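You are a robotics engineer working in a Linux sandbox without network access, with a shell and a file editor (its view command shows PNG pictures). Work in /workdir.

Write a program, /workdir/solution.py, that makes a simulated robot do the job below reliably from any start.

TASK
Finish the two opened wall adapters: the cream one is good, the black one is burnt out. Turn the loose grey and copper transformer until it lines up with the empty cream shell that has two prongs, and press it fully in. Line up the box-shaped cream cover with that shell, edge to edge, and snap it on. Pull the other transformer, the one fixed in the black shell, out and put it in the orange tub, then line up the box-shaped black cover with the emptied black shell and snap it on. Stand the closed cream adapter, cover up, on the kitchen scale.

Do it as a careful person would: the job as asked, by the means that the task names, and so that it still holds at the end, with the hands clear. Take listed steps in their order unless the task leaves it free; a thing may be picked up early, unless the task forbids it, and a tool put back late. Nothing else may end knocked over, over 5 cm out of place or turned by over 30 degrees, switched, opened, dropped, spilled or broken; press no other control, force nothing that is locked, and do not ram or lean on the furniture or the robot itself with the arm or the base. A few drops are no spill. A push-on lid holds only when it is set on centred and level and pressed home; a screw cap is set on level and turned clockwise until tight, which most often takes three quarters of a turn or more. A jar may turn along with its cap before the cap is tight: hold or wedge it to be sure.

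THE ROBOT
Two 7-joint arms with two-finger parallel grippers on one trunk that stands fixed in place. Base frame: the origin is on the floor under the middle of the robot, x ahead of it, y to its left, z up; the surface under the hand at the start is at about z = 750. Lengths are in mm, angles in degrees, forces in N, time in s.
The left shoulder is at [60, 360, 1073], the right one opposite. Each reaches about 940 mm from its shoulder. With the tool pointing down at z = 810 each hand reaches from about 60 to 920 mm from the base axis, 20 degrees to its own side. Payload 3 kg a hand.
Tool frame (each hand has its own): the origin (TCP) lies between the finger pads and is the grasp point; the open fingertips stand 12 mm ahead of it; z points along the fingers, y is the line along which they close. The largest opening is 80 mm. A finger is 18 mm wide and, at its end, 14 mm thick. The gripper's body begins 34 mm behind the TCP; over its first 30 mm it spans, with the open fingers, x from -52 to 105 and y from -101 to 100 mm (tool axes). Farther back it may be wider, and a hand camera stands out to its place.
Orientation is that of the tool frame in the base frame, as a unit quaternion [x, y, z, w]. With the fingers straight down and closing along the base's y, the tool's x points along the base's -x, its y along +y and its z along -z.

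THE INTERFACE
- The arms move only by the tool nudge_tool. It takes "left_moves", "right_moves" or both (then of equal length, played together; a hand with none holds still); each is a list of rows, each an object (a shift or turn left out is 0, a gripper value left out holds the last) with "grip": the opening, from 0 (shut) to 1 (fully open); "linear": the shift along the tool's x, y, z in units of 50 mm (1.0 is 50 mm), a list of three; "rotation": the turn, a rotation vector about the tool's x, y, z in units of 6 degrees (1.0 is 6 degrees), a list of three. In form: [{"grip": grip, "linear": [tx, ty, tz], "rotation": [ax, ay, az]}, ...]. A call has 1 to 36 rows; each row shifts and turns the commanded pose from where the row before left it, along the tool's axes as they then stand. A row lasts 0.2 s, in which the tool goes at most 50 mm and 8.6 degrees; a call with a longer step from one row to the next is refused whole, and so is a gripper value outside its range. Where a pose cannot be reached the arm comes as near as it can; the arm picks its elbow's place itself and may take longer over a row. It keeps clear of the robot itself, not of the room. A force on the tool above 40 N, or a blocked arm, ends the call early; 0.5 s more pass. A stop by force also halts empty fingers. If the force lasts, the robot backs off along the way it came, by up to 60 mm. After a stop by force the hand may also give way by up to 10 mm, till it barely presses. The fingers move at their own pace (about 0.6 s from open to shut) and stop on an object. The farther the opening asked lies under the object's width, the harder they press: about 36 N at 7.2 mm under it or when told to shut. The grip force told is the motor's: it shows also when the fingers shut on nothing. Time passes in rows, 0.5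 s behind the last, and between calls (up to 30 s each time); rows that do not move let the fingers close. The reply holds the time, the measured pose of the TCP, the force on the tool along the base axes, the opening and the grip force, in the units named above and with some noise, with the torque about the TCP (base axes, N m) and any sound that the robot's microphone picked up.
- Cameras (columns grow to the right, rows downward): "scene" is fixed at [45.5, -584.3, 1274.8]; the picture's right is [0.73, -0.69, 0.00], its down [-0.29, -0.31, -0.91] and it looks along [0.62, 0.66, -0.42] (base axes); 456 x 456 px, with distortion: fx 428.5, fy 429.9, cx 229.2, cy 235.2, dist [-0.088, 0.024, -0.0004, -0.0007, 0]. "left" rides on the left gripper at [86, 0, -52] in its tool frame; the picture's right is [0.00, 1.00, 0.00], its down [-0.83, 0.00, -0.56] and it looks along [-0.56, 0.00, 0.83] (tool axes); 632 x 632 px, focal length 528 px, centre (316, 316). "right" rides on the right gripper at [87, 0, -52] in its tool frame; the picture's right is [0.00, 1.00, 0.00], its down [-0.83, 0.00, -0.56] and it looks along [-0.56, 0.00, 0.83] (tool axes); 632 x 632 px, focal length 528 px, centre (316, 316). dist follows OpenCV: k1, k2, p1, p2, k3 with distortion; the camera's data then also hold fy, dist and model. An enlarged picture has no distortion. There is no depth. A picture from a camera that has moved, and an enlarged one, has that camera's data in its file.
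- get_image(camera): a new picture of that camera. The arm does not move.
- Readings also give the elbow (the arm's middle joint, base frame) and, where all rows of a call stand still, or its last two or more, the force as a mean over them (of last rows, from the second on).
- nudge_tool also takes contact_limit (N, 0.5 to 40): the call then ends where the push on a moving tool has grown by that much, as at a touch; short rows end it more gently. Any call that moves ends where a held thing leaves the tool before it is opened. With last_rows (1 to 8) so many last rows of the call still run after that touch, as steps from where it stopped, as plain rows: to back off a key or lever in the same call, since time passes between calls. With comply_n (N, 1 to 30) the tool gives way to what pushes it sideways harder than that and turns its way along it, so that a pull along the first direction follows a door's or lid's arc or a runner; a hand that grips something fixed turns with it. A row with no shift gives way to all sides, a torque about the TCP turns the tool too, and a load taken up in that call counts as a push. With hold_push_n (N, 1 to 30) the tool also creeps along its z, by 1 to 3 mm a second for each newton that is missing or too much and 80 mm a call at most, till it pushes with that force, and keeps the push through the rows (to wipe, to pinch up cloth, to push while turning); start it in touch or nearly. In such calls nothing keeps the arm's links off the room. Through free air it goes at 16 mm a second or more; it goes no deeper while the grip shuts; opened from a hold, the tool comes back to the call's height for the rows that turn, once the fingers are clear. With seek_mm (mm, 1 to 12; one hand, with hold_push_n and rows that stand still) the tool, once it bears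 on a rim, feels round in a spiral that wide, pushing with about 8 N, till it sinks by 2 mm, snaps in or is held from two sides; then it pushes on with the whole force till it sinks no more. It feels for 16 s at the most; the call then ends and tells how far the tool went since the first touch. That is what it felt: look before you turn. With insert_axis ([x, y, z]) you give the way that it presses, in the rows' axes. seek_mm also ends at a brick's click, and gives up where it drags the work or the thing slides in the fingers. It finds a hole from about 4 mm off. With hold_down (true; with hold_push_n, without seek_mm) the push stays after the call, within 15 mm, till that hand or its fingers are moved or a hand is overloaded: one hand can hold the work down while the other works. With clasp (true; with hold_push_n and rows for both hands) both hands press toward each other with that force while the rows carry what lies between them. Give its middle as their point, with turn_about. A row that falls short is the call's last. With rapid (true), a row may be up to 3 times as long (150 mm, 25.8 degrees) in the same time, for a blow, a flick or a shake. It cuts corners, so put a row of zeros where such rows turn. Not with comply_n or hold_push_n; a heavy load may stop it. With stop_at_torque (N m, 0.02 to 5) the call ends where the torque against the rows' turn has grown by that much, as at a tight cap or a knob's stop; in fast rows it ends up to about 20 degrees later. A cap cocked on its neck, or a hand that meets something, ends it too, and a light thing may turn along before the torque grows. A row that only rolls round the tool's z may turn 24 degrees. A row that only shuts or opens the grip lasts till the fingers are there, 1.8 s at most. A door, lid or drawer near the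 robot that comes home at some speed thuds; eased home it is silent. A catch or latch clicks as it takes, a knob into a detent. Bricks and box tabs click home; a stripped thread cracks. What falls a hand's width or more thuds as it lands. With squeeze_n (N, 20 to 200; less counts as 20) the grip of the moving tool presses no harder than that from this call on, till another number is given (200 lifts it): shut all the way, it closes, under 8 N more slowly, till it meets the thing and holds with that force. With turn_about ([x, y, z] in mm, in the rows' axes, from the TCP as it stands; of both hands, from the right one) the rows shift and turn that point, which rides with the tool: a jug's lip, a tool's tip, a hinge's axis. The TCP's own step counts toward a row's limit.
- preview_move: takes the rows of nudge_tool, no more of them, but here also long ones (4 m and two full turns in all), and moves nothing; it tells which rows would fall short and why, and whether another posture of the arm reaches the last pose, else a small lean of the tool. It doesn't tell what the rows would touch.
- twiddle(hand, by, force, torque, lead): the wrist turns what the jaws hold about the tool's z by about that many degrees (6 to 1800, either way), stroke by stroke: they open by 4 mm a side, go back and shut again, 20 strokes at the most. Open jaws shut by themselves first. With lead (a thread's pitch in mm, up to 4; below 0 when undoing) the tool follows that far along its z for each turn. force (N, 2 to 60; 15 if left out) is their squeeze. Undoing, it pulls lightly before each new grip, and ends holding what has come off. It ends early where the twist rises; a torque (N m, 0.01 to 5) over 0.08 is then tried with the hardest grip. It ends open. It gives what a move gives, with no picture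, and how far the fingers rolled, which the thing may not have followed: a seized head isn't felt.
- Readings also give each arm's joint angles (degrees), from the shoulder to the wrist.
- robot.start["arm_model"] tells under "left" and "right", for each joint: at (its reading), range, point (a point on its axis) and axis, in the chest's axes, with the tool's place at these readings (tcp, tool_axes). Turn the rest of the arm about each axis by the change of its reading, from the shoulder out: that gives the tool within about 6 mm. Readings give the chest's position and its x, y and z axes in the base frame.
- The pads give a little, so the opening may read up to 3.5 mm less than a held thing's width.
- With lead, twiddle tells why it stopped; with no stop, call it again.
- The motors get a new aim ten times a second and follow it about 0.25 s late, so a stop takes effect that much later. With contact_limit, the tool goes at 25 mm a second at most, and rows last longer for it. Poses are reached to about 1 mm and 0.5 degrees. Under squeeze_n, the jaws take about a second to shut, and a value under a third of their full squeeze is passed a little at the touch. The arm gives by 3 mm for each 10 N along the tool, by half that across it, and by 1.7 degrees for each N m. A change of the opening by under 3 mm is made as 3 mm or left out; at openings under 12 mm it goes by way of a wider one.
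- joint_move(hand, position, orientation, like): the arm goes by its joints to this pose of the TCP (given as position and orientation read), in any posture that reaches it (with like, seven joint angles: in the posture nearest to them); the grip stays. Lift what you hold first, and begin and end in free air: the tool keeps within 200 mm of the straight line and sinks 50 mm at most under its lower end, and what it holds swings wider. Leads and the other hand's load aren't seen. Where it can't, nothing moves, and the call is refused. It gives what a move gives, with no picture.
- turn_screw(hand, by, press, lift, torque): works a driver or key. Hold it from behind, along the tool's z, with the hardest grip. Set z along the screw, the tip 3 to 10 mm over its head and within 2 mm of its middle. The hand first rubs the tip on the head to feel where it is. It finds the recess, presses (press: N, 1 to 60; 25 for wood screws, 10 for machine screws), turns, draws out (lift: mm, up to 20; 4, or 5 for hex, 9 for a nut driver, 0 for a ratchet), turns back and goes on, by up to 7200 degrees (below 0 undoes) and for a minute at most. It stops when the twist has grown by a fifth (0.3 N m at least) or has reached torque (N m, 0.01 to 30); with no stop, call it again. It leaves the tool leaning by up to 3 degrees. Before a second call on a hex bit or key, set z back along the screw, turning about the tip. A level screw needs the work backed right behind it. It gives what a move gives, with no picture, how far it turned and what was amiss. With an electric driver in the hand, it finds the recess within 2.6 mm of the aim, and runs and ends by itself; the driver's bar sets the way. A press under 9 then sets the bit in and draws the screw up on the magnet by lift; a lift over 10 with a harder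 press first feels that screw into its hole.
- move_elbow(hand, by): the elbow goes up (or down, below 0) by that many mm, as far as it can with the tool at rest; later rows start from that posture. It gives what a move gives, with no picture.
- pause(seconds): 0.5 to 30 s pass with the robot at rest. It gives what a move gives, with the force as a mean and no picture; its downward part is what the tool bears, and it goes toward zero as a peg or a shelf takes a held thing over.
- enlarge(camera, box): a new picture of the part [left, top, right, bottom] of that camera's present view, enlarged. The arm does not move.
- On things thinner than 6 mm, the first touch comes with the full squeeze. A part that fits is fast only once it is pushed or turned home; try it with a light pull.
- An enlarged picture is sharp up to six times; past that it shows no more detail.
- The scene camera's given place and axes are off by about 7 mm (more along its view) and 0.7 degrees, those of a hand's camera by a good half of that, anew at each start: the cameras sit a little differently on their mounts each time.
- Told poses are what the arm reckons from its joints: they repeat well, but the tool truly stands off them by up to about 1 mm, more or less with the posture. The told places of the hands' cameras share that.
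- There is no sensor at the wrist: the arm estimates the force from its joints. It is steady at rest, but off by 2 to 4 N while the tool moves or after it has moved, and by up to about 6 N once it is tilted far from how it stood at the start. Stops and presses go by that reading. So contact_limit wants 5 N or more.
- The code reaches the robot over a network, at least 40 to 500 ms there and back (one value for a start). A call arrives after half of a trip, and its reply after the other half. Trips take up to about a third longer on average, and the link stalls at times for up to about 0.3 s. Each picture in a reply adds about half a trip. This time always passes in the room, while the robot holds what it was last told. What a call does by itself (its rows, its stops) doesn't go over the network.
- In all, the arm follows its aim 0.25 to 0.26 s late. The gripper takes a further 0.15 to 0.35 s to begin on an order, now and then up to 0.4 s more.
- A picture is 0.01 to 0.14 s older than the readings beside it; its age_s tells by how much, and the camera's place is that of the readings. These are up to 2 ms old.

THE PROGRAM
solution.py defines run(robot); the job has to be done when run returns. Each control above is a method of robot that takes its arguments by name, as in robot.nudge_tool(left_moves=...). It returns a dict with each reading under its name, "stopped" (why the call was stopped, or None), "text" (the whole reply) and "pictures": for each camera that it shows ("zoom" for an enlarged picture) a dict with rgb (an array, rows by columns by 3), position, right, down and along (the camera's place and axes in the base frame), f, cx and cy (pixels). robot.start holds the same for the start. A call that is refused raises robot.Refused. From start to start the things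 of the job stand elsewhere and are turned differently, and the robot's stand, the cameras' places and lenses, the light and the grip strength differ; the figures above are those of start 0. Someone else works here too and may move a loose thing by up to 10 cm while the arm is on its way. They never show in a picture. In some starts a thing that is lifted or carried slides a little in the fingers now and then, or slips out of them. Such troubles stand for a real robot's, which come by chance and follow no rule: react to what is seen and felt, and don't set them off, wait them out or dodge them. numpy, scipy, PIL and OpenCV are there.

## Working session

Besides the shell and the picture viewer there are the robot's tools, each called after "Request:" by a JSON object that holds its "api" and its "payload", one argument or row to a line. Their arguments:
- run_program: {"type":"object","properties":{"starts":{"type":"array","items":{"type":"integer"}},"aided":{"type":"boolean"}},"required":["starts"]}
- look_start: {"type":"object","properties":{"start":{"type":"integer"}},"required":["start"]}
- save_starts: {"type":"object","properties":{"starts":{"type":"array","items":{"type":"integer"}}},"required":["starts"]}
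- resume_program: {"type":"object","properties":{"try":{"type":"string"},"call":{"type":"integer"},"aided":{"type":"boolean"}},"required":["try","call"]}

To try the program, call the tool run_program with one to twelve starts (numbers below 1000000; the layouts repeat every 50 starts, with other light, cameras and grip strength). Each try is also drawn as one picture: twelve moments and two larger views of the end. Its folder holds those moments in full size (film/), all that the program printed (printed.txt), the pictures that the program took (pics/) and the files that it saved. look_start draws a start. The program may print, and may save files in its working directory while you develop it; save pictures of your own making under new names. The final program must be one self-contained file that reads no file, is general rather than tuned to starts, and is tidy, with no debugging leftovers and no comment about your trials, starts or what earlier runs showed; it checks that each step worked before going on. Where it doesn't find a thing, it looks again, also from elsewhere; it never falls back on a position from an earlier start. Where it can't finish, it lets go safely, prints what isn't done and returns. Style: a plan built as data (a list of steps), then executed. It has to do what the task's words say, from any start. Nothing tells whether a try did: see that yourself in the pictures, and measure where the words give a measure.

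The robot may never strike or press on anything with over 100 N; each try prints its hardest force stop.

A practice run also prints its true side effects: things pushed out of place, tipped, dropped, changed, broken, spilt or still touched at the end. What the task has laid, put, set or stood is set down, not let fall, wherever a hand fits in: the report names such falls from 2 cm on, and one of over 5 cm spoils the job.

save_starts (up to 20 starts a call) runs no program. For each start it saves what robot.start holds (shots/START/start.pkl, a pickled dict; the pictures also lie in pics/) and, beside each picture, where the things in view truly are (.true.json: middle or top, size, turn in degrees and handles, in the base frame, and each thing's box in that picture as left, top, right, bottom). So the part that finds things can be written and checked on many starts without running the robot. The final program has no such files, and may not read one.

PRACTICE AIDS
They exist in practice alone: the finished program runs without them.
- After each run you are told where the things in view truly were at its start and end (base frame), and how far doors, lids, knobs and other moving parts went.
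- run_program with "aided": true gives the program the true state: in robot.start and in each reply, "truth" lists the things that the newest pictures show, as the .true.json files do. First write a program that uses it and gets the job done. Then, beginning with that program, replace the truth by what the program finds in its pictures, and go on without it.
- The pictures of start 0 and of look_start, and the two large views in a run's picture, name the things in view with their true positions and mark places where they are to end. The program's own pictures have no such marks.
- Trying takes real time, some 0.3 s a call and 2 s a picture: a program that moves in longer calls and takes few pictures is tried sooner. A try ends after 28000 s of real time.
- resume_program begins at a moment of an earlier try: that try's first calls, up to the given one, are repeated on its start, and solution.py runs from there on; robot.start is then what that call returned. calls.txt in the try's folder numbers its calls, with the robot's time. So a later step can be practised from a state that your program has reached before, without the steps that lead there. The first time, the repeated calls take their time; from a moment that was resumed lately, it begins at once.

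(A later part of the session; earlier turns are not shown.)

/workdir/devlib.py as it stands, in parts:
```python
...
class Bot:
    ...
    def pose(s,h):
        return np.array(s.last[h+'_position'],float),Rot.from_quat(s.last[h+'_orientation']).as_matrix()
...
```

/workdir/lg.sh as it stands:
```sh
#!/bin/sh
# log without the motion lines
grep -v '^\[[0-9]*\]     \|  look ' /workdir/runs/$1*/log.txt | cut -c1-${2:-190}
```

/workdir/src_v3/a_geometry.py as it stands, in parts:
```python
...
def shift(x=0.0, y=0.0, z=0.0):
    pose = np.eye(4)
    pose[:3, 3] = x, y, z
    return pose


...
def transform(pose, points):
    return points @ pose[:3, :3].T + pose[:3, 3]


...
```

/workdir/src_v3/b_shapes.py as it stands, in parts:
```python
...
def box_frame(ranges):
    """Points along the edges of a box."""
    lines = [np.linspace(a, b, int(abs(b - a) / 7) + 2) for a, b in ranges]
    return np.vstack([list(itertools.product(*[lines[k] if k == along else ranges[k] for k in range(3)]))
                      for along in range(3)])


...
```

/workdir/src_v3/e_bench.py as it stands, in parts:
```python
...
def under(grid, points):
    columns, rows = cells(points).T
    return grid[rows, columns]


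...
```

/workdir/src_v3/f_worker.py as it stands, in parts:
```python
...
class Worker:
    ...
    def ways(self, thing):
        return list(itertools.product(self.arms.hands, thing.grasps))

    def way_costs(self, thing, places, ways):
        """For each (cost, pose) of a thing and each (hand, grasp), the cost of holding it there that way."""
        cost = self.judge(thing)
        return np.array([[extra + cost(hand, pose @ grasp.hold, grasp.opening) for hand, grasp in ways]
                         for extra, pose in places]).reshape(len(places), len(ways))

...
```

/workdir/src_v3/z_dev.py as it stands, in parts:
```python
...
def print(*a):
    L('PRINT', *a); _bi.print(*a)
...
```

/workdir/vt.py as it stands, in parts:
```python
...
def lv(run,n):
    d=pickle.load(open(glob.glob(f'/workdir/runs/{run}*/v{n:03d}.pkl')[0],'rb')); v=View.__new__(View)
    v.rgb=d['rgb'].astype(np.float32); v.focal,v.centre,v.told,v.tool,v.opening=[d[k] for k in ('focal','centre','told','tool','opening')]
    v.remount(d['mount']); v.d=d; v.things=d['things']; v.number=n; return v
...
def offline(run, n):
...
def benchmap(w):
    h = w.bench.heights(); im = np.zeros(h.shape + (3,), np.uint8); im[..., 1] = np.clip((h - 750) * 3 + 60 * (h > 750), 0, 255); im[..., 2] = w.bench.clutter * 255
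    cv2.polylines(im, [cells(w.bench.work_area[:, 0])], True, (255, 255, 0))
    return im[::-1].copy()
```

Request:
{"api": "run_program", "payload": {
  "starts": [9,12,16,33,39,11,13,15,17,18,20,21],
  "aided": true
}}

```text
start 9: the program ran to its end; ended at 504 s after 289 calls; force stops 0; side effects: none; picture: runs/032_start9/film.png
truly, at the start (base frame, mm): adapter transformer middle [445.0, -20.0, 769.0], turned 157.0 degrees; cream adapter shell top [750.0, -390.0, 753.0], turned -100.0 degrees; wall adapter middle [758.0, -383.0, 761.0], turned -100.0 degrees; adapter transformer middle [608.0, 23.0, 772.0], turned -90.0 degrees; copper tub middle [830.0, 260.0, 782.0], turned -88.0 degrees; wall adapter middle [607.0, 28.0, 761.0], turned -90.0 degrees; kitchen scale pan top [838.0, 50.0, 768.0], turned -90.0 degrees; adapter cover middle [620.0, -370.0, 765.0], turned -90.0 degrees; adapter cover middle [600.0, 170.0, 765.0], turned -90.0 degrees; bundled power cord middle [768.0, -153.0, 763.0], turned -90.0 degrees; kitchen scale tare button middle [734.0, -5.0, 769.0], slid to -0.0 (shut 0.0, open 2.0)
truly, at the end (base frame, mm): cream adapter shell top [840.0, 49.0, 771.0], turned -104.0 degrees; wall adapter middle [848.0, 55.0, 779.0], turned -104.0 degrees; adapter transformer middle [804.0, 265.0, 773.0], turned 2.0 degrees; copper tub middle [830.0, 260.0, 782.0], turned -88.0 degrees; wall adapter middle [607.0, 28.0, 761.0], turned -89.0 degrees; kitchen scale pan top [838.0, 50.0, 768.0], turned -90.0 degrees
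truly, parts that move: kitchen scale tare button slides from 0 (shut) to 2 (open) mm: -0 at the start, -0 to -0 on the way, -0 at the end
All steps are done.
calls 289 pics 59 robot s 504.2 real s 696

start 12: the program ran to its end; ended at 569 s after 349 calls; force stops 2, the hardest at 62 N; side effects: none; picture: runs/032_start12/film.png
truly, at the start (base frame, mm): adapter transformer middle [578.0, -234.0, 769.0], turned -31.0 degrees; cream adapter shell top [537.0, -491.0, 753.0], turned 172.0 degrees; wall adapter middle [544.0, -499.0, 761.0], turned 172.0 degrees; adapter transformer middle [558.0, 23.0, 772.0], turned -90.0 degrees; copper tub middle [780.0, 260.0, 782.0], turned -88.0 degrees; wall adapter middle [557.0, 28.0, 761.0], turned -90.0 degrees; kitchen scale pan top [788.0, 50.0, 768.0], turned -90.0 degrees; adapter cover middle [570.0, -370.0, 765.0], turned -90.0 degrees; adapter cover middle [550.0, 170.0, 765.0], turned -90.0 degrees; kitchen scale tare button middle [684.0, -5.0, 769.0], slid to -0.0 (shut 0.0, open 2.0); kitchen scale middle [770.0, 50.0, 759.0], turned -90.0 degrees; small copper coil middle [820.0, 290.0, 760.0], turned -90.0 degrees; bundled power cord middle [718.0, -152.0, 763.0], turned -90.0 degrees
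truly, at the end (base frame, mm): cream adapter shell top [786.0, 48.0, 771.0], turned 136.0 degrees; wall adapter middle [787.0, 38.0, 779.0], turned 136.0 degrees; adapter transformer middle [760.0, 265.0, 785.0], turned -89.0 degrees; copper tub middle [781.0, 261.0, 782.0], turned -88.0 degrees; wall adapter middle [556.0, 30.0, 761.0], turned -91.0 degrees; kitchen scale pan top [789.0, 49.0, 768.0], turned -90.0 degrees
truly, parts that move: kitchen scale tare button slides from 0 (shut) to 2 (open) mm: -0 at the start, -0 to -0 on the way, -0 at the end
Trouble (press the loose transformer into the cream shell): the loose transformer slipped out of the fingers.
Trouble (put that transformer in the orange tub): the burnt transformer slipped out of the fingers.
All steps are done.
calls 349 pics 72 robot s 569.1 real s 859

start 16: the program ran to its end; ended at 619 s after 314 calls; force stops 1, the hardest at 51 N; side effects: none; picture: runs/032_start16/film.png
truly, at the start (base frame, mm): adapter transformer middle [253.0, -213.0, 769.0], turned -80.0 degrees; cream adapter shell top [312.0, -77.0, 753.0], turned 11.0 degrees; wall adapter middle [303.0, -72.0, 761.0], turned 11.0 degrees; adapter transformer middle [408.0, 73.0, 772.0], turned -90.0 degrees; copper tub middle [630.0, 310.0, 782.0], turned -88.0 degrees; wall adapter middle [407.0, 78.0, 761.0], turned -90.0 degrees; kitchen scale pan top [638.0, 100.0, 768.0], turned -90.0 degrees; bundled power cord middle [568.0, -102.0, 763.0], turned -90.0 degrees; adapter cover middle [420.0, -320.0, 765.0], turned -90.0 degrees; small copper coil middle [670.0, 340.0, 760.0], turned -90.0 degrees; gold cable connector middle [673.0, -322.0, 756.0], turned -167.0 degrees; antenna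 cable end middle [710.0, -305.0, 761.0]; cord strain relief middle [719.0, -47.0, 818.0], turned -81.0 degrees; kitchen scale middle [620.0, 100.0, 759.0], turned -90.0 degrees; adapter cover middle [400.0, 220.0, 765.0], turned -90.0 degrees; antenna lead middle [757.0, -296.0, 774.0]
truly, at the end (base frame, mm): cream adapter shell top [638.0, 100.0, 771.0], turned 45.0 degrees; wall adapter middle [628.0, 99.0, 779.0], turned 45.0 degrees; adapter transformer middle [604.0, 317.0, 773.0], turned 2.0 degrees; copper tub middle [630.0, 310.0, 782.0], turned -88.0 degrees; wall adapter middle [407.0, 79.0, 761.0], turned -89.0 degrees; boards tub middle [634.0, 500.0, 782.0], turned -92.0 degrees; small circuit board middle [670.0, 500.0, 761.0], turned -78.0 degrees; small copper coil middle [670.0, 340.0, 760.0], turned -90.0 degrees; gold cable connector middle [673.0, -322.0, 756.0], turned -167.0 degrees
truly, parts that move: kitchen scale tare button slides from 0 (shut) to 2 (open) mm: -0 at the start, -0 to -0 on the way, -0 at the end
Trouble (press the loose transformer into the cream shell): the loose transformer slipped out of the fingers.
Trouble (press the loose transformer into the cream shell): the loose transformer slipped out of the fingers.
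Trouble (snap the black cover on): the black cover slipped out of the fingers.
All steps are done.
calls 314 pics 68 robot s 618.4 real s 823

start 33: the program ran to its end; ended at 327 s after 192 calls; force stops 0; side effects: black adapter was pushed out of place; picture: runs/032_start33/film.png
truly, at the start (base frame, mm): adapter transformer middle [479.0, -17.0, 769.0], turned 60.0 degrees; cream adapter shell top [499.0, -361.0, 753.0], turned 151.0 degrees; wall adapter middle [503.0, -371.0, 761.0], turned 151.0 degrees; adapter transformer middle [608.0, 23.0, 772.0], turned -90.0 degrees; copper tub middle [614.0, 322.0, 782.0], turned -177.0 degrees; wall adapter middle [607.0, 28.0, 761.0], turned -90.0 degrees; kitchen scale pan top [838.0, 50.0, 768.0], turned -90.0 degrees; adapter cover middle [600.0, 170.0, 765.0], turned -90.0 degrees; adapter cover middle [620.0, -370.0, 765.0], turned -90.0 degrees; small copper coil middle [645.0, 283.0, 760.0], turned -179.0 degrees; kitchen scale tare button middle [734.0, -5.0, 769.0], slid to -0.0 (shut 0.0, open 2.0); kitchen scale middle [820.0, 50.0, 759.0], turned -90.0 degrees
truly, at the end (base frame, mm): cream adapter shell top [499.0, -364.0, 753.0], turned 151.0 degrees; wall adapter middle [503.0, -373.0, 761.0], turned 151.0 degrees; adapter transformer middle [610.0, 350.0, 773.0], turned 3.0 degrees; copper tub middle [614.0, 322.0, 782.0], turned -177.0 degrees; wall adapter middle [600.0, 30.0, 761.0], turned -40.0 degrees; kitchen scale pan top [838.0, 50.0, 768.0], turned -90.0 degrees; adapter cover middle [499.0, -364.0, 787.0], turned 151.0 degrees; small copper coil middle [645.0, 283.0, 760.0], turned -179.0 degrees
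truly, parts that move: kitchen scale tare button slides from 0 (shut) to 2 (open) mm: -0 at the start, -0 to -0 on the way, -0 at the end
Trouble (snap the black cover on): the fingers cannot get round the black cover.
Trouble (snap the black cover on): the fingers cannot get round the black cover.
Trouble (snap the black cover on): the fingers cannot get round the black cover.
Trouble (snap the black cover on): the fingers cannot get round the black cover.
Trouble (snap the black cover on): the fingers cannot get round the black cover.
Trouble (snap the black cover on): the fingers cannot get round the black cover.
Trouble (snap the black cover on): the fingers cannot get round the black cover.
Trouble (snap the black cover on): the fingers cannot get round the black cover.
Not done: snap the black cover on; stand the black adapter as it stood; stand the cream adapter on the scale; take the hands away.
calls 192 pics 43 robot s 326.7 real s 525

start 39: the program ran to its end; ended at 420 s after 260 calls; force stops 1, the hardest at 40 N; side effects: none; picture: runs/032_start39/film.png
truly, at the start (base frame, mm): adapter transformer middle [492.0, -149.0, 769.0], turned -168.0 degrees; cream adapter shell top [371.0, -223.0, 753.0], turned 13.0 degrees; wall adapter middle [362.0, -219.0, 761.0], turned 13.0 degrees; adapter transformer middle [458.0, 123.0, 772.0], turned -90.0 degrees; copper tub middle [612.0, 338.0, 782.0], turned 93.0 degrees; wall adapter middle [457.0, 128.0, 761.0], turned -90.0 degrees; kitchen scale pan top [688.0, 150.0, 768.0], turned -90.0 degrees; adapter cover middle [470.0, -270.0, 765.0], turned -90.0 degrees; small copper coil middle [572.0, 307.0, 760.0], turned 91.0 degrees; kitchen scale middle [670.0, 150.0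, 759.0], turned -90.0 degrees; bundled power cord middle [618.0, -52.0, 763.0], turned -90.0 degrees; gold cable connector middle [723.0, -272.0, 756.0], turned -167.0 degrees; antenna cable end middle [760.0, -255.0, 761.0]; kitchen scale tare button middle [584.0, 95.0, 769.0], slid to -0.0 (shut 0.0, open 2.0); adapter cover middle [450.0, 270.0, 765.0], turned -90.0 degrees; antenna lead middle [807.0, -246.0, 774.0]
truly, at the end (base frame, mm): cream adapter shell top [687.0, 150.0, 771.0], turned 60.0 degrees; wall adapter middle [678.0, 147.0, 779.0], turned 60.0 degrees; adapter transformer middle [631.0, 346.0, 773.0], turned 3.0 degrees; copper tub middle [612.0, 338.0, 782.0], turned 93.0 degrees; wall adapter middle [456.0, 128.0, 761.0], turned -90.0 degrees; kitchen scale pan top [688.0, 150.0, 768.0], turned -90.0 degrees; small copper coil middle [572.0, 307.0, 760.0], turned 91.0 degrees; boards tub middle [684.0, 550.0, 782.0], turned -92.0 degrees; adapter cover middle [449.0, 120.0, 787.0], turned -89.0 degrees
truly, parts that move: kitchen scale tare button slides from 0 (shut) to 2 (open) mm: -0 at the start, -0 to -0 on the way, -0 at the end
All steps are done.
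calls 260 pics 56 robot s 420.1 real s 615

start 11: the program ran to its end; ended at 425 s after 283 calls; force stops 0; side effects: none; picture: runs/032_start11/film.png
truly, at the start (base frame, mm): adapter transformer middle [468.0, -84.0, 769.0], turned -136.0 degrees; cream adapter shell top [631.0, -226.0, 753.0], turned -55.0 degrees; wall adapter middle [632.0, -216.0, 761.0], turned -55.0 degrees; adapter transformer middle [608.0, 23.0, 772.0], turned -90.0 degrees; copper tub middle [830.0, 260.0, 782.0], turned -88.0 degrees; wall adapter middle [607.0, 28.0, 761.0], turned -90.0 degrees; kitchen scale pan top [838.0, 50.0, 768.0], turned -90.0 degrees; adapter cover middle [620.0, -370.0, 765.0], turned -90.0 degrees; adapter cover middle [600.0, 170.0, 765.0], turned -90.0 degrees; bundled power cord middle [768.0, -153.0, 763.0], turned -90.0 degrees; kitchen scale tare button middle [734.0, -5.0, 769.0], slid to -0.0 (shut 0.0, open 2.0); kitchen scale middle [820.0, 50.0, 759.0], turned -90.0 degrees; gold cable connector middle [873.0, -372.0, 756.0], turned -167.0 degrees; small copper coil middle [870.0, 290.0, 760.0], turned -90.0 degrees
truly, at the end (base frame, mm): cream adapter shell top [838.0, 49.0, 771.0], turned 60.0 degrees; wall adapter middle [829.0, 45.0, 779.0], turned 60.0 degrees; adapter transformer middle [806.0, 266.0, 773.0], turned 2.0 degrees; copper tub middle [830.0, 260.0, 782.0], turned -88.0 degrees; wall adapter middle [607.0, 28.0, 761.0], turned -90.0 degrees
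truly, parts that move: kitchen scale tare button slides from 0 (shut) to 2 (open) mm: -0 at the start, -0 to -0 on the way, -0 at the end
All steps are done.
calls 283 pics 59 robot s 425.3 real s 625

start 13: the program ran to its end; ended at 660 s after 371 calls; force stops 0; side effects: none; picture: runs/032_start13/film.png
truly, at the start (base frame, mm): adapter transformer middle [470.0, -178.0, 769.0], turned 90.0 degrees; cream adapter shell top [712.0, -256.0, 753.0], turned 38.0 degrees; wall adapter middle [702.0, -256.0, 761.0], turned 38.0 degrees; adapter transformer middle [558.0, 123.0, 772.0], turned -90.0 degrees; copper tub middle [780.0, 360.0, 782.0], turned -88.0 degrees; wall adapter middle [557.0, 128.0, 761.0], turned -90.0 degrees; kitchen scale pan top [788.0, 150.0, 768.0], turned -90.0 degrees; adapter cover middle [550.0, 270.0, 765.0], turned -90.0 degrees; adapter cover middle [570.0, -270.0, 765.0], turned -90.0 degrees; kitchen scale tare button middle [684.0, 95.0, 769.0], slid to -0.0 (shut 0.0, open 2.0); kitchen scale middle [770.0, 150.0, 759.0], turned -90.0 degrees; small copper coil middle [820.0, 390.0, 760.0], turned -90.0 degrees; cord strain relief middle [869.0, 3.0, 818.0], turned -81.0 degrees; bundled power cord middle [718.0, -52.0, 763.0], turned -90.0 degrees; power lead middle [814.0, -1.0, 767.0]; inner power wire middle [906.0, 0.0, 820.0]
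truly, at the end (base frame, mm): cream adapter shell top [789.0, 149.0, 771.0], turned 90.0 degrees; wall adapter middle [782.0, 141.0, 779.0], turned 90.0 degrees; adapter transformer middle [756.0, 365.0, 773.0], turned 2.0 degrees; copper tub middle [780.0, 360.0, 782.0], turned -88.0 degrees; wall adapter middle [558.0, 129.0, 761.0], turned -90.0 degrees; kitchen scale pan top [788.0, 150.0, 768.0], turned -90.0 degrees
truly, parts that move: kitchen scale tare button slides from 0 (shut) to 2 (open) mm: -0 at the start, -0 to -0 on the way, -0 at the end
Trouble (press the loose transformer into the cream shell): the loose transformer slipped out of the fingers.
Trouble (put that transformer in the orange tub): the burnt transformer slipped out of the fingers.
Trouble (snap the black cover on): the black cover did not snap home.
All steps are done.
calls 371 pics 77 robot s 659.9 real s 913

start 15: the program ran to its end; ended at 490 s after 267 calls; force stops 0; side effects: none; picture: runs/032_start15/film.png
truly, at the start (base frame, mm): adapter transformer middle [642.0, -276.0, 769.0], turned -119.0 degrees; cream adapter shell top [480.0, -350.0, 753.0], turned 174.0 degrees; wall adapter middle [487.0, -357.0, 761.0], turned 174.0 degrees; adapter transformer middle [608.0, 23.0, 772.0], turned -90.0 degrees; copper tub middle [830.0, 260.0, 782.0], turned -88.0 degrees; wall adapter middle [607.0, 28.0, 761.0], turned -90.0 degrees; kitchen scale pan top [838.0, 50.0, 768.0], turned -90.0 degrees; adapter cover middle [620.0, -370.0, 765.0], turned -90.0 degrees; adapter cover middle [600.0, 170.0, 765.0], turned -90.0 degrees; kitchen scale tare button middle [734.0, -5.0, 769.0], slid to -0.0 (shut 0.0, open 2.0); bundled power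 cord middle [768.0, -153.0, 763.0], turned -90.0 degrees
truly, at the end (base frame, mm): cream adapter shell top [839.0, 52.0, 771.0], turned -118.0 degrees; wall adapter middle [849.0, 56.0, 779.0], turned -118.0 degrees; adapter transformer middle [805.0, 267.0, 773.0], turned 2.0 degrees; copper tub middle [830.0, 260.0, 782.0], turned -88.0 degrees; wall adapter middle [607.0, 28.0, 761.0], turned -90.0 degrees; kitchen scale pan top [838.0, 50.0, 768.0], turned -90.0 degrees
truly, parts that move: kitchen scale tare button slides from 0 (shut) to 2 (open) mm: -0 at the start, -0 to -0 on the way, -0 at the end
All steps are done.
calls 267 pics 59 robot s 490.2 real s 707

start 17: the program ran to its end; ended at 401 s after 262 calls; force stops 0; side effects: none; picture: runs/032_start17/film.png
truly, at the start (base frame, mm): adapter transformer middle [667.0, -64.0, 769.0], turned -4.0 degrees; cream adapter shell top [478.0, -113.0, 753.0], turned 50.0 degrees; wall adapter middle [468.0, -115.0, 761.0], turned 50.0 degrees; adapter transformer middle [608.0, 23.0, 772.0], turned -90.0 degrees; copper tub middle [830.0, 260.0, 782.0], turned -88.0 degrees; wall adapter middle [607.0, 28.0, 761.0], turned -90.0 degrees; kitchen scale pan top [838.0, 50.0, 768.0], turned -90.0 degrees; adapter cover middle [600.0, 170.0, 765.0], turned -90.0 degrees; adapter cover middle [620.0, -370.0, 765.0], turned -90.0 degrees; kitchen scale tare button middle [734.0, -5.0, 769.0], slid to -0.0 (shut 0.0, open 2.0); kitchen scale middle [820.0, 50.0, 759.0], turned -90.0 degrees; bundled power cord middle [768.0, -152.0, 763.0], turned -90.0 degrees
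truly, at the end (base frame, mm): cream adapter shell top [838.0, 51.0, 771.0], turned 75.0 degrees; wall adapter middle [829.0, 45.0, 779.0], turned 75.0 degrees; adapter transformer middle [806.0, 267.0, 773.0], turned 2.0 degrees; copper tub middle [830.0, 260.0, 782.0], turned -88.0 degrees; wall adapter middle [606.0, 28.0, 761.0], turned -90.0 degrees; kitchen scale pan top [838.0, 50.0, 768.0], turned -90.0 degrees
truly, parts that move: kitchen scale tare button slides from 0 (shut) to 2 (open) mm: -0 at the start, -0 to -0 on the way, -0 at the end
All steps are done.
calls 262 pics 56 robot s 401.1 real s 619

start 18: the program ran to its end; ended at 426 s after 280 calls; force stops 0; side effects: none; picture: runs/032_start18/film.png
truly, at the start (base frame, mm): adapter transformer middle [592.0, -17.0, 769.0], turned -98.0 degrees; cream adapter shell top [531.0, -373.0, 753.0], turned 148.0 degrees; wall adapter middle [534.0, -383.0, 761.0], turned 148.0 degrees; adapter transformer middle [608.0, 123.0, 772.0], turned -90.0 degrees; copper tub middle [830.0, 360.0, 782.0], turned -88.0 degrees; wall adapter middle [607.0, 128.0, 761.0], turned -90.0 degrees; kitchen scale pan top [838.0, 150.0, 768.0], turned -90.0 degrees; adapter cover middle [620.0, -270.0, 765.0], turned -90.0 degrees; adapter cover middle [600.0, 270.0, 765.0], turned -90.0 degrees; gold cable connector middle [873.0, -272.0, 756.0], turned -167.0 degrees; bundled power cord middle [768.0, -52.0, 763.0], turned -90.0 degrees; antenna cable end middle [910.0, -255.0, 761.0]; antenna lead middle [957.0, -246.0, 774.0]; coiled antenna cable middle [957.0, -220.0, 762.0], turned -90.0 degrees; kitchen scale tare button middle [734.0, 95.0, 769.0], slid to -0.0 (shut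 0.0, open 2.0); antenna plug middle [976.0, -265.0, 779.0], turned -81.0 degrees
truly, at the end (base frame, mm): cream adapter shell top [839.0, 150.0, 771.0], turned -120.0 degrees; wall adapter middle [849.0, 153.0, 779.0], turned -120.0 degrees; adapter transformer middle [804.0, 367.0, 773.0], turned 1.0 degrees; copper tub middle [830.0, 360.0, 782.0], turned -88.0 degrees; wall adapter middle [608.0, 128.0, 761.0], turned -90.0 degrees; kitchen scale pan top [838.0, 150.0, 768.0], turned -90.0 degrees
truly, parts that move: kitchen scale tare button slides from 0 (shut) to 2 (open) mm: -0 at the start, -0 to -0 on the way, -0 at the end
All steps are done.
calls 280 pics 59 robot s 425.5 real s 621

start 20: the program ran to its end; ended at 497 s after 281 calls; force stops 1, the hardest at 40 N; side effects: none; picture: runs/032_start20/film.png
truly, at the start (base frame, mm): adapter transformer middle [480.0, -311.0, 769.0], turned 56.0 degrees; cream adapter shell top [720.0, -268.0, 753.0], turned -159.0 degrees; wall adapter middle [730.0, -271.0, 761.0], turned -159.0 degrees; adapter transformer middle [608.0, 73.0, 772.0], turned -90.0 degrees; copper tub middle [830.0, 310.0, 782.0], turned -88.0 degrees; wall adapter middle [607.0, 78.0, 761.0], turned -90.0 degrees; kitchen scale pan top [838.0, 100.0, 768.0], turned -90.0 degrees; adapter cover middle [600.0, 220.0, 765.0], turned -90.0 degrees; adapter cover middle [620.0, -320.0, 765.0], turned -90.0 degrees; kitchen scale tare button middle [734.0, 45.0, 769.0], slid to -0.0 (shut 0.0, open 2.0); kitchen scale middle [820.0, 100.0, 759.0], turned -90.0 degrees
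truly, at the end (base frame, mm): cream adapter shell top [839.0, 99.0, 771.0], turned -121.0 degrees; wall adapter middle [849.0, 102.0, 779.0], turned -121.0 degrees; adapter transformer middle [805.0, 317.0, 773.0], turned 2.0 degrees; copper tub middle [830.0, 310.0, 782.0], turned -88.0 degrees; wall adapter middle [607.0, 79.0, 761.0], turned -90.0 degrees; kitchen scale pan top [838.0, 100.0, 768.0], turned -90.0 degrees
truly, parts that move: kitchen scale tare button slides from 0 (shut) to 2 (open) mm: -0 at the start, -0 to -0 on the way, -0 at the end
Trouble (pull the transformer out of the black shell): the open black adapter slipped out of the fingers.
All steps are done.
calls 281 pics 61 robot s 496.5 real s 767

start 21: the program ran to its end; ended at 460 s after 265 calls; force stops 0; side effects: none; picture: runs/032_start21/film.png
truly, at the start (base frame, mm): adapter transformer middle [580.0, -91.0, 769.0], turned 40.0 degrees; cream adapter shell top [451.0, -233.0, 753.0], turned 18.0 degrees; wall adapter middle [441.0, -229.0, 761.0], turned 18.0 degrees; adapter transformer middle [558.0, 73.0, 772.0], turned -90.0 degrees; copper tub middle [780.0, 310.0, 782.0], turned -88.0 degrees; wall adapter middle [557.0, 78.0, 761.0], turned -90.0 degrees; kitchen scale pan top [788.0, 100.0, 768.0], turned -90.0 degrees; adapter cover middle [570.0, -320.0, 765.0], turned -90.0 degrees; adapter cover middle [550.0, 220.0, 765.0], turned -90.0 degrees; bundled power cord middle [718.0, -102.0, 763.0], turned -90.0 degrees; kitchen scale tare button middle [684.0, 45.0, 769.0], slid to -0.0 (shut 0.0, open 2.0); kitchen scale middle [770.0, 100.0, 759.0], turned -90.0 degrees; small copper coil middle [820.0, 340.0, 760.0], turned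 -90.0 degrees
truly, at the end (base frame, mm): cream adapter shell top [789.0, 99.0, 771.0], turned 60.0 degrees; wall adapter middle [780.0, 95.0, 779.0], turned 60.0 degrees; adapter transformer middle [754.0, 316.0, 773.0], turned 2.0 degrees; copper tub middle [780.0, 310.0, 782.0], turned -88.0 degrees; wall adapter middle [557.0, 79.0, 761.0], turned -91.0 degrees; kitchen scale pan top [788.0, 100.0, 768.0], turned -90.0 degrees
truly, parts that move: kitchen scale tare button slides from 0 (shut) to 2 (open) mm: -0 at the start, -0 to -0 on the way, -0 at the end
All steps are done.
calls 265 pics 56 robot s 460.1 real s 675
```

```bash
cd /workdir && ./lg.sh 032_start33 170 | tail -32; cat vt.py
```

```text
[98]   REC v031 cream cover True (500.6 -363.3 772.0 y151.1 l0.0) moved 1.3 0.2 ERR(-0.2 -1.0 -1.0 y0.1) tilt0 0.78/1.0 0.62/1.0 0.55/0.6 0.56/0.6 0.09/1.0 0.14/0.9 0.11/
[112]   REC v032 cream adapter True (498.5 -364.0 750.0 y150.8 l0.0) moved 1.3 0.0 ERR(0.3 0.8 0.0 y-0.2) tilt0 0.96/0.9 0.70/0.9 0.1s
[112] STEP pull the transformer out of the black shell t 197.2 cpu 41
[115]   REC v033 open black adapter True (598.8 20.1 750.0 y-89.8 l0.0) moved 0.8 0.1 ERR(-0.1 -1.7 0.0 y0.2) tilt0 0.83/0.9 0.73/0.9 0.2s
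[118]   REC v034 open black adapter True (599.4 21.1 750.0 y-89.9 l0.0) moved 1.1 0.1 ERR(-1.1 -1.1 0.0 y0.1) tilt0 0.87/0.9 0.76/0.9 0.1s
[125]   LOAD v035 open black adapter change [-0.2  1.  -0.2] [ 0.  -0.9 -0. ] ERR(-1.2 0.7 0.4 y-0.2) tilt1 0.78/0.9
[132]   REC v036 open black adapter True (599.6 20.6 750.0 y-40.1 l0.0) moved 0.9 0.1 ERR(-1.4 1.1 0.0 y-0.1) tilt0 0.82/0.9 0.69/0.9 0.1s
[136]   REC v037 open black adapter True (599.6 18.4 750.0 y-40.2 l0.0) moved 2.1 0.0 ERR(-0.0 -0.6 0.0 y-0.2) tilt0 0.66/0.9 0.59/0.9 0.31/0.9 0.34/0.9 0.20/0.8 0.14/0.8
[166]   REC v038 burnt transformer True (598.8 11.6 753.0 y-40.3 l0.0) moved 2.2 0.1 ERR(-0.1 -0.5 -1.0 y-0.3) tilt0 0.84/0.9 0.73/0.9 0.2s
[166] STEP put that transformer in the orange tub t 281.3 cpu 43
[170]   REC v039 tub True (613.2 322.9 750.0 y-176.7 l0.0) moved 0.9 0.0 ERR(0.7 -0.9 0.0 y0.3) tilt0 0.89/1.0 0.92/1.0 0.2s
[173]   REC v040 burnt transformer True (598.6 13.4 753.0 y-39.7 l0.0) moved 1.8 0.5 ERR(-1.3 0.7 -1.0 y0.3) tilt0 0.90/0.9 0.71/0.9 0.2s
[181]   LOAD v041 burnt transformer change [0.5 1.3 0.4] [-0.  -1.6 -0.2] ERR(0.1 2.5 -1.1 y0.0) tilt2 0.85/0.9
[188]   REC v042 burnt transformer True (612.1 344.4 754.0 y3.0 l0.0) moved 0.5 0.3 ERR(-1.2 2.3 0.0 y-0.0) tilt0 0.86/0.9 0.67/0.9 0.1s
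[191]   REC v043 tub True (612.6 322.4 750.0 y-176.7 l0.0) moved 0.8 0.0 ERR(1.4 -0.5 0.0 y0.3) tilt0 0.91/1.0 0.91/1.0 0.1s
[191] STEP snap the black cover on t 322.0 cpu 45
[191] PRINT Trouble (snap the black cover on): the fingers cannot get round the black cover.
[191] STEP snap the black cover on t 322.0 cpu 45
[191] PRINT Trouble (snap the black cover on): the fingers cannot get round the black cover.
[191] STEP snap the black cover on t 322.0 cpu 45
[191] PRINT Trouble (snap the black cover on): the fingers cannot get round the black cover.
[191] STEP snap the black cover on t 322.0 cpu 45
[191] PRINT Trouble (snap the black cover on): the fingers cannot get round the black cover.
[191] STEP snap the black cover on t 322.0 cpu 45
[191] PRINT Trouble (snap the black cover on): the fingers cannot get round the black cover.
[191] STEP snap the black cover on t 322.0 cpu 45
[191] PRINT Trouble (snap the black cover on): the fingers cannot get round the black cover.
[191] STEP snap the black cover on t 322.0 cpu 45
[191] PRINT Trouble (snap the black cover on): the fingers cannot get round the black cover.
[191] STEP snap the black cover on t 322.0 cpu 45
[191] PRINT Trouble (snap the black cover on): the fingers cannot get round the black cover.
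[192] PRINT Not done: snap the black cover on; stand the black adapter as it stood; stand the cream adapter on the scale; take the hands away.
# offline helpers
import pickle,glob,time,sys
exec(''.join(open(f).read() for f in sorted(glob.glob('/workdir/src/[a-g]_*.py'))))
def loadview(f,mount=None):
    d=pickle.load(open(f,'rb')); p,R=d['pose']; T=np.eye(4); T[:3,:3]=R; T[:3,3]=p
    d.setdefault('last',{'left_position':p*0,'right_gripper_width':80})
    h='left' if np.allclose(d['last']['left_position'],p,atol=.5) else 'right'
    v=View(d['pic'],T,d['last'][h+'_gripper_width'],np.eye(4) if mount is None else mount); v.truth=d['truth']; v.h=h
    return v
def truths(truth):
    o=[]
    for x in truth or []:
        c=np.array(x.get('centre',x.get('top',[0,0,0])),float); n=x['name']
        if n=='adapter transformer': o.append(('T',shift(*c)@turn(z=x['yaw'])@shift(3,-8,-19)))
        if n=='wall adapter': o.append(('S',shift(*c)@turn(z=x['yaw'])@shift(8,-6.5,-11)))
        if n=='adapter cover': o.append(('C',shift(*c)@turn(z=x['yaw'])@shift(0,0,-15)))
        if n=='copper tub': o.append(('tub',shift(*c)@turn(z=x['yaw'])@shift(0,0,-32)))
        if n=='kitchen scale': o.append(('scale',shift(*c)@turn(z=x['yaw'])@shift(0,0,-9)))
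    return o
def overlay(v,items,crop=True,size=600,gain=1.,text=''):
    k=4; im=cv2.resize(np.clip(v.rgb[:,:,::-1]*gain,0,255).astype(np.uint8),None,fx=k,fy=k,interpolation=cv2.INTER_CUBIC); U=[]
    im[cv2.resize(v.open_view,None,fx=k,fy=k)<.5,0]+=40
    for shape,pose,others in items:
        try: o=Outline(v,shape,pose,others,1.)
        except Trouble: continue
        off,tr=o.peaks(); U.append(o.pixels)
        for p,a,f,t in zip(o.pixels,o.across,off,tr):
            q=(p+.5)*k; d=a[::-1]*[1,-1]*8
            cv2.line(im,tuple((q-d).astype(int)),tuple((q+d).astype(int)),(0,255,0) if t>0 and abs(f)<max(1,.5*o.scale) else (0,0,255),2)
    if crop and U:
        U=np.vstack(U)*k; c=(U.min(0)+U.max(0))/2; r=(U.max(0)-U.min(0)).max()*.62
        im=cv2.getRectSubPix(im,(int(2*r),int(2*r)),(float(c[0]),float(c[1])))
    im=cv2.resize(im,(size,size),interpolation=cv2.INTER_AREA); cv2.putText(im,text,(4,16),0,.5,(0,255,255),1)
    return im
def sheet(ims,c=4,f='my/m.png'):
    ims=list(ims)
    while len(ims)%c: ims.append(ims[0]*0)
    cv2.imwrite(f,np.vstack([np.hstack(ims[i:i+c]) for i in range(0,len(ims),c)]))
def render(v,shape,pose,others=(),size=300,gain=1.):
    U=v.project(transform(pose,shape.corners)); c=(U.min(0)+U.max(0))/2; r=(U.max(0)-U.min(0)).max()*.58
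    px=np.stack(np.meshgrid(*[np.linspace(a-r,a+r,size) for a in c]),-1)
    col=cast(v.origin,v.rays(px.reshape(-1,2)),[(shape,pose),*others])[1].reshape(size,size,3)
    return [np.clip(i[:,:,::-1]*gain,0,255).astype(np.uint8).copy() for i in (v.sample(px),col)]
def lv(run,n):
    d=pickle.load(open(glob.glob(f'/workdir/runs/{run}*/v{n:03d}.pkl')[0],'rb')); v=View.__new__(View)
    v.rgb=d['rgb'].astype(np.float32); v.focal,v.centre,v.told,v.tool,v.opening=[d[k] for k in ('focal','centre','told','tool','opening')]
    v.remount(d['mount']); v.d=d; v.things=d['things']; v.number=n; return v
def oth(v,*names): return [(new_thing(n).shape,p) for n,p in v.things.items() if n not in names]
def show(run,items,c=4,size=480,gain=1.4):
    ims=[]
    for n,name in items:
        v=lv(run,n)
        if name is None: ims.append(overlay(v,[],False,size,gain,str(n))); continue
        name=v.d['load'] if name=='L' else name
        ims.append(overlay(v,[(new_thing(name).shape,v.things[name],oth(v,name))],False,size,gain,f'{n} {name}'))
    sheet(ims,c)

def tt(run,ns,r=80):
    for n in ns:
        v=lv(run,n); c=v.tool[:2,3]
        print(n,v.tool[:3,3].round(1),[(x['name'][-7:],x.get('centre',x.get('top')),x['yaw'],x.get('tilt')) for x in v.d['truth'] if 'adapter' in x['name'] and np.hypot(*np.subtract(x.get('centre',x.get('top'))[:2],c))<r])
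def offline(run, n):
    folder = glob.glob(f'/workdir/runs/{run}*')[0]
    d = pickle.load(open(f'{folder}/v{n:03d}.pkl', 'rb'))
    class R: start = pickle.load(open('/workdir/shots/0/start.pkl', 'rb'))
    w = Worker(R())
    for k, p in d['things'].items(): w.bench.add(k, p)
    w.bench.clutter = pickle.load(open(f'{folder}/clutter.pkl', 'rb'))
    first = pickle.load(open(f'{folder}/v023.pkl', 'rb'))['things']
    w.bench.work_area = cv2.convexHull(np.array([p[:2, 3] for k, p in first.items() if k not in ('tub', 'scale')], np.float32))
    return w
def benchmap(w):
    h = w.bench.heights(); im = np.zeros(h.shape + (3,), np.uint8); im[..., 1] = np.clip((h - 750) * 3 + 60 * (h > 750), 0, 255); im[..., 2] = w.bench.clutter * 255
    cv2.polylines(im, [cells(w.bench.work_area[:, 0])], True, (255, 255, 0))
    return im[::-1].copy()
```

View /workdir/runs/032_start33/film.png

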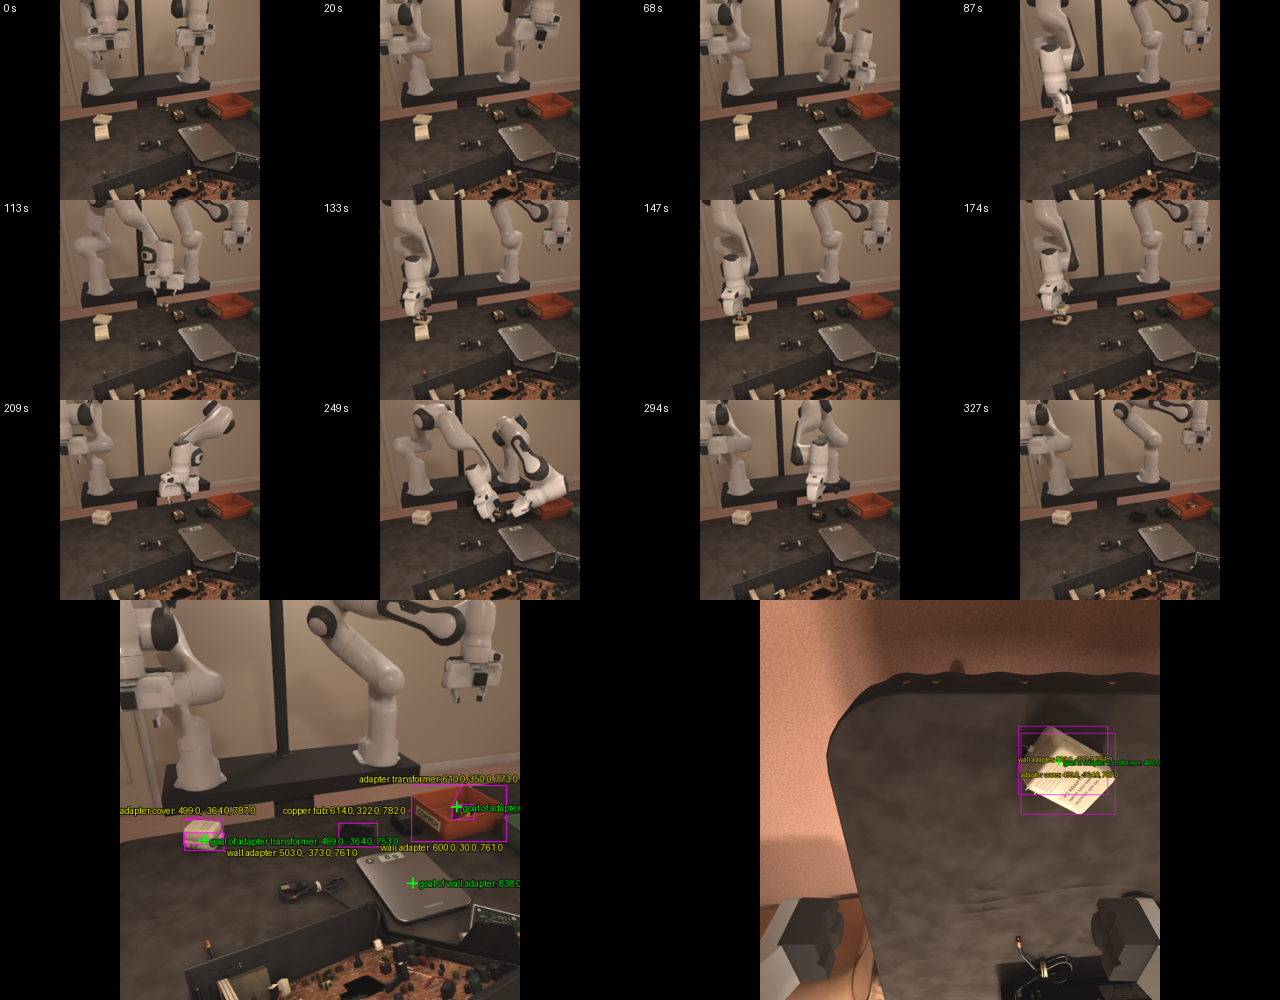

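```bash
cd /workdir && cat > t20.py <<'E'
from vt import *
w=offline('032_start33',43); b=w.bench
th=b.things['black cover']; print(th.pose.round(1))
im=benchmap(w); im=im[350-230:350+120,100:450]
room=b.room(th)
outline = transform(th.pose, box_frame(list(zip(th.shape.low, th.shape.high))))
print('room here', under(room,outline).min())
for L in (50,90):
  for a in np.arange(16)*np.pi/8:
    way=L*np.array([np.cos(a),np.sin(a),0])
    r=[round(float(under(room,outline+f*way).min()),1) for f in (.3,.6,1)]
    c=w.way_costs(th,[(0,shift(*.8*way)@th.pose)],w.ways(th)).min()
    print(L,round(np.degrees(a)),r,round(c,1))
v=lv('032_start33',43)
cv2.imwrite('my/m.png',np.hstack([cv2.resize(im,(632,632),interpolation=0),np.clip(v.rgb[:,:,::-1]*1.5,0,255).astype(np.uint8)]))
E
python t20.py
```

```text
[[ -0.    1.    0.  600.4]
 [ -1.   -0.    0.  170.8]
 [  0.    0.    1.  750. ]
 [  0.    0.    0.    1. ]]
room here 14.0
50 0 [16.0, 16.0, 17.6] inf
50 22 [10.0, 4.0, 0.0] inf
50 45 [5.6, 0.0, 0.0] inf
50 68 [0.0, 0.0, 0.0] inf
50 90 [0.0, 0.0, 0.0] inf
50 112 [0.0, 0.0, 0.0] inf
50 135 [4.0, 0.0, 0.0] inf
50 158 [8.0, 2.0, 0.0] inf
50 180 [14.0, 14.0, 14.0] inf
50 202 [20.0, 26.0, 34.0] inf
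50 225 [24.0, 36.0, 36.4] inf
50 247 [28.0, 42.0, 26.0] inf
50 270 [30.0, 42.4, 22.4] inf
50 292 [28.0, 42.8, 26.4] inf
50 315 [24.8, 38.0, 36.0] inf
50 338 [21.6, 28.0, 24.4] inf
90 0 [16.0, 18.0, 4.0] inf
90 22 [6.0, 0.0, 0.0] inf
90 45 [0.0, 0.0, 0.0] inf
90 68 [0.0, 0.0, 0.0] inf
90 90 [0.0, 0.0, 0.0] inf
90 112 [0.0, 0.0, 0.0] inf
90 135 [0.0, 0.0, 0.0] inf
90 158 [4.0, 0.0, 0.0] inf
90 180 [14.0, 14.0, 14.0] inf
90 202 [24.0, 34.0, 45.5] inf
90 225 [34.0, 34.0, 12.4] inf
90 247 [40.0, 22.4, 0.0] inf
90 270 [42.0, 18.4, 0.0] inf
90 292 [40.8, 22.4, 0.0] inf
90 315 [36.0, 32.0, 6.0] inf
90 338 [26.0, 20.4, 0.0] inf
```

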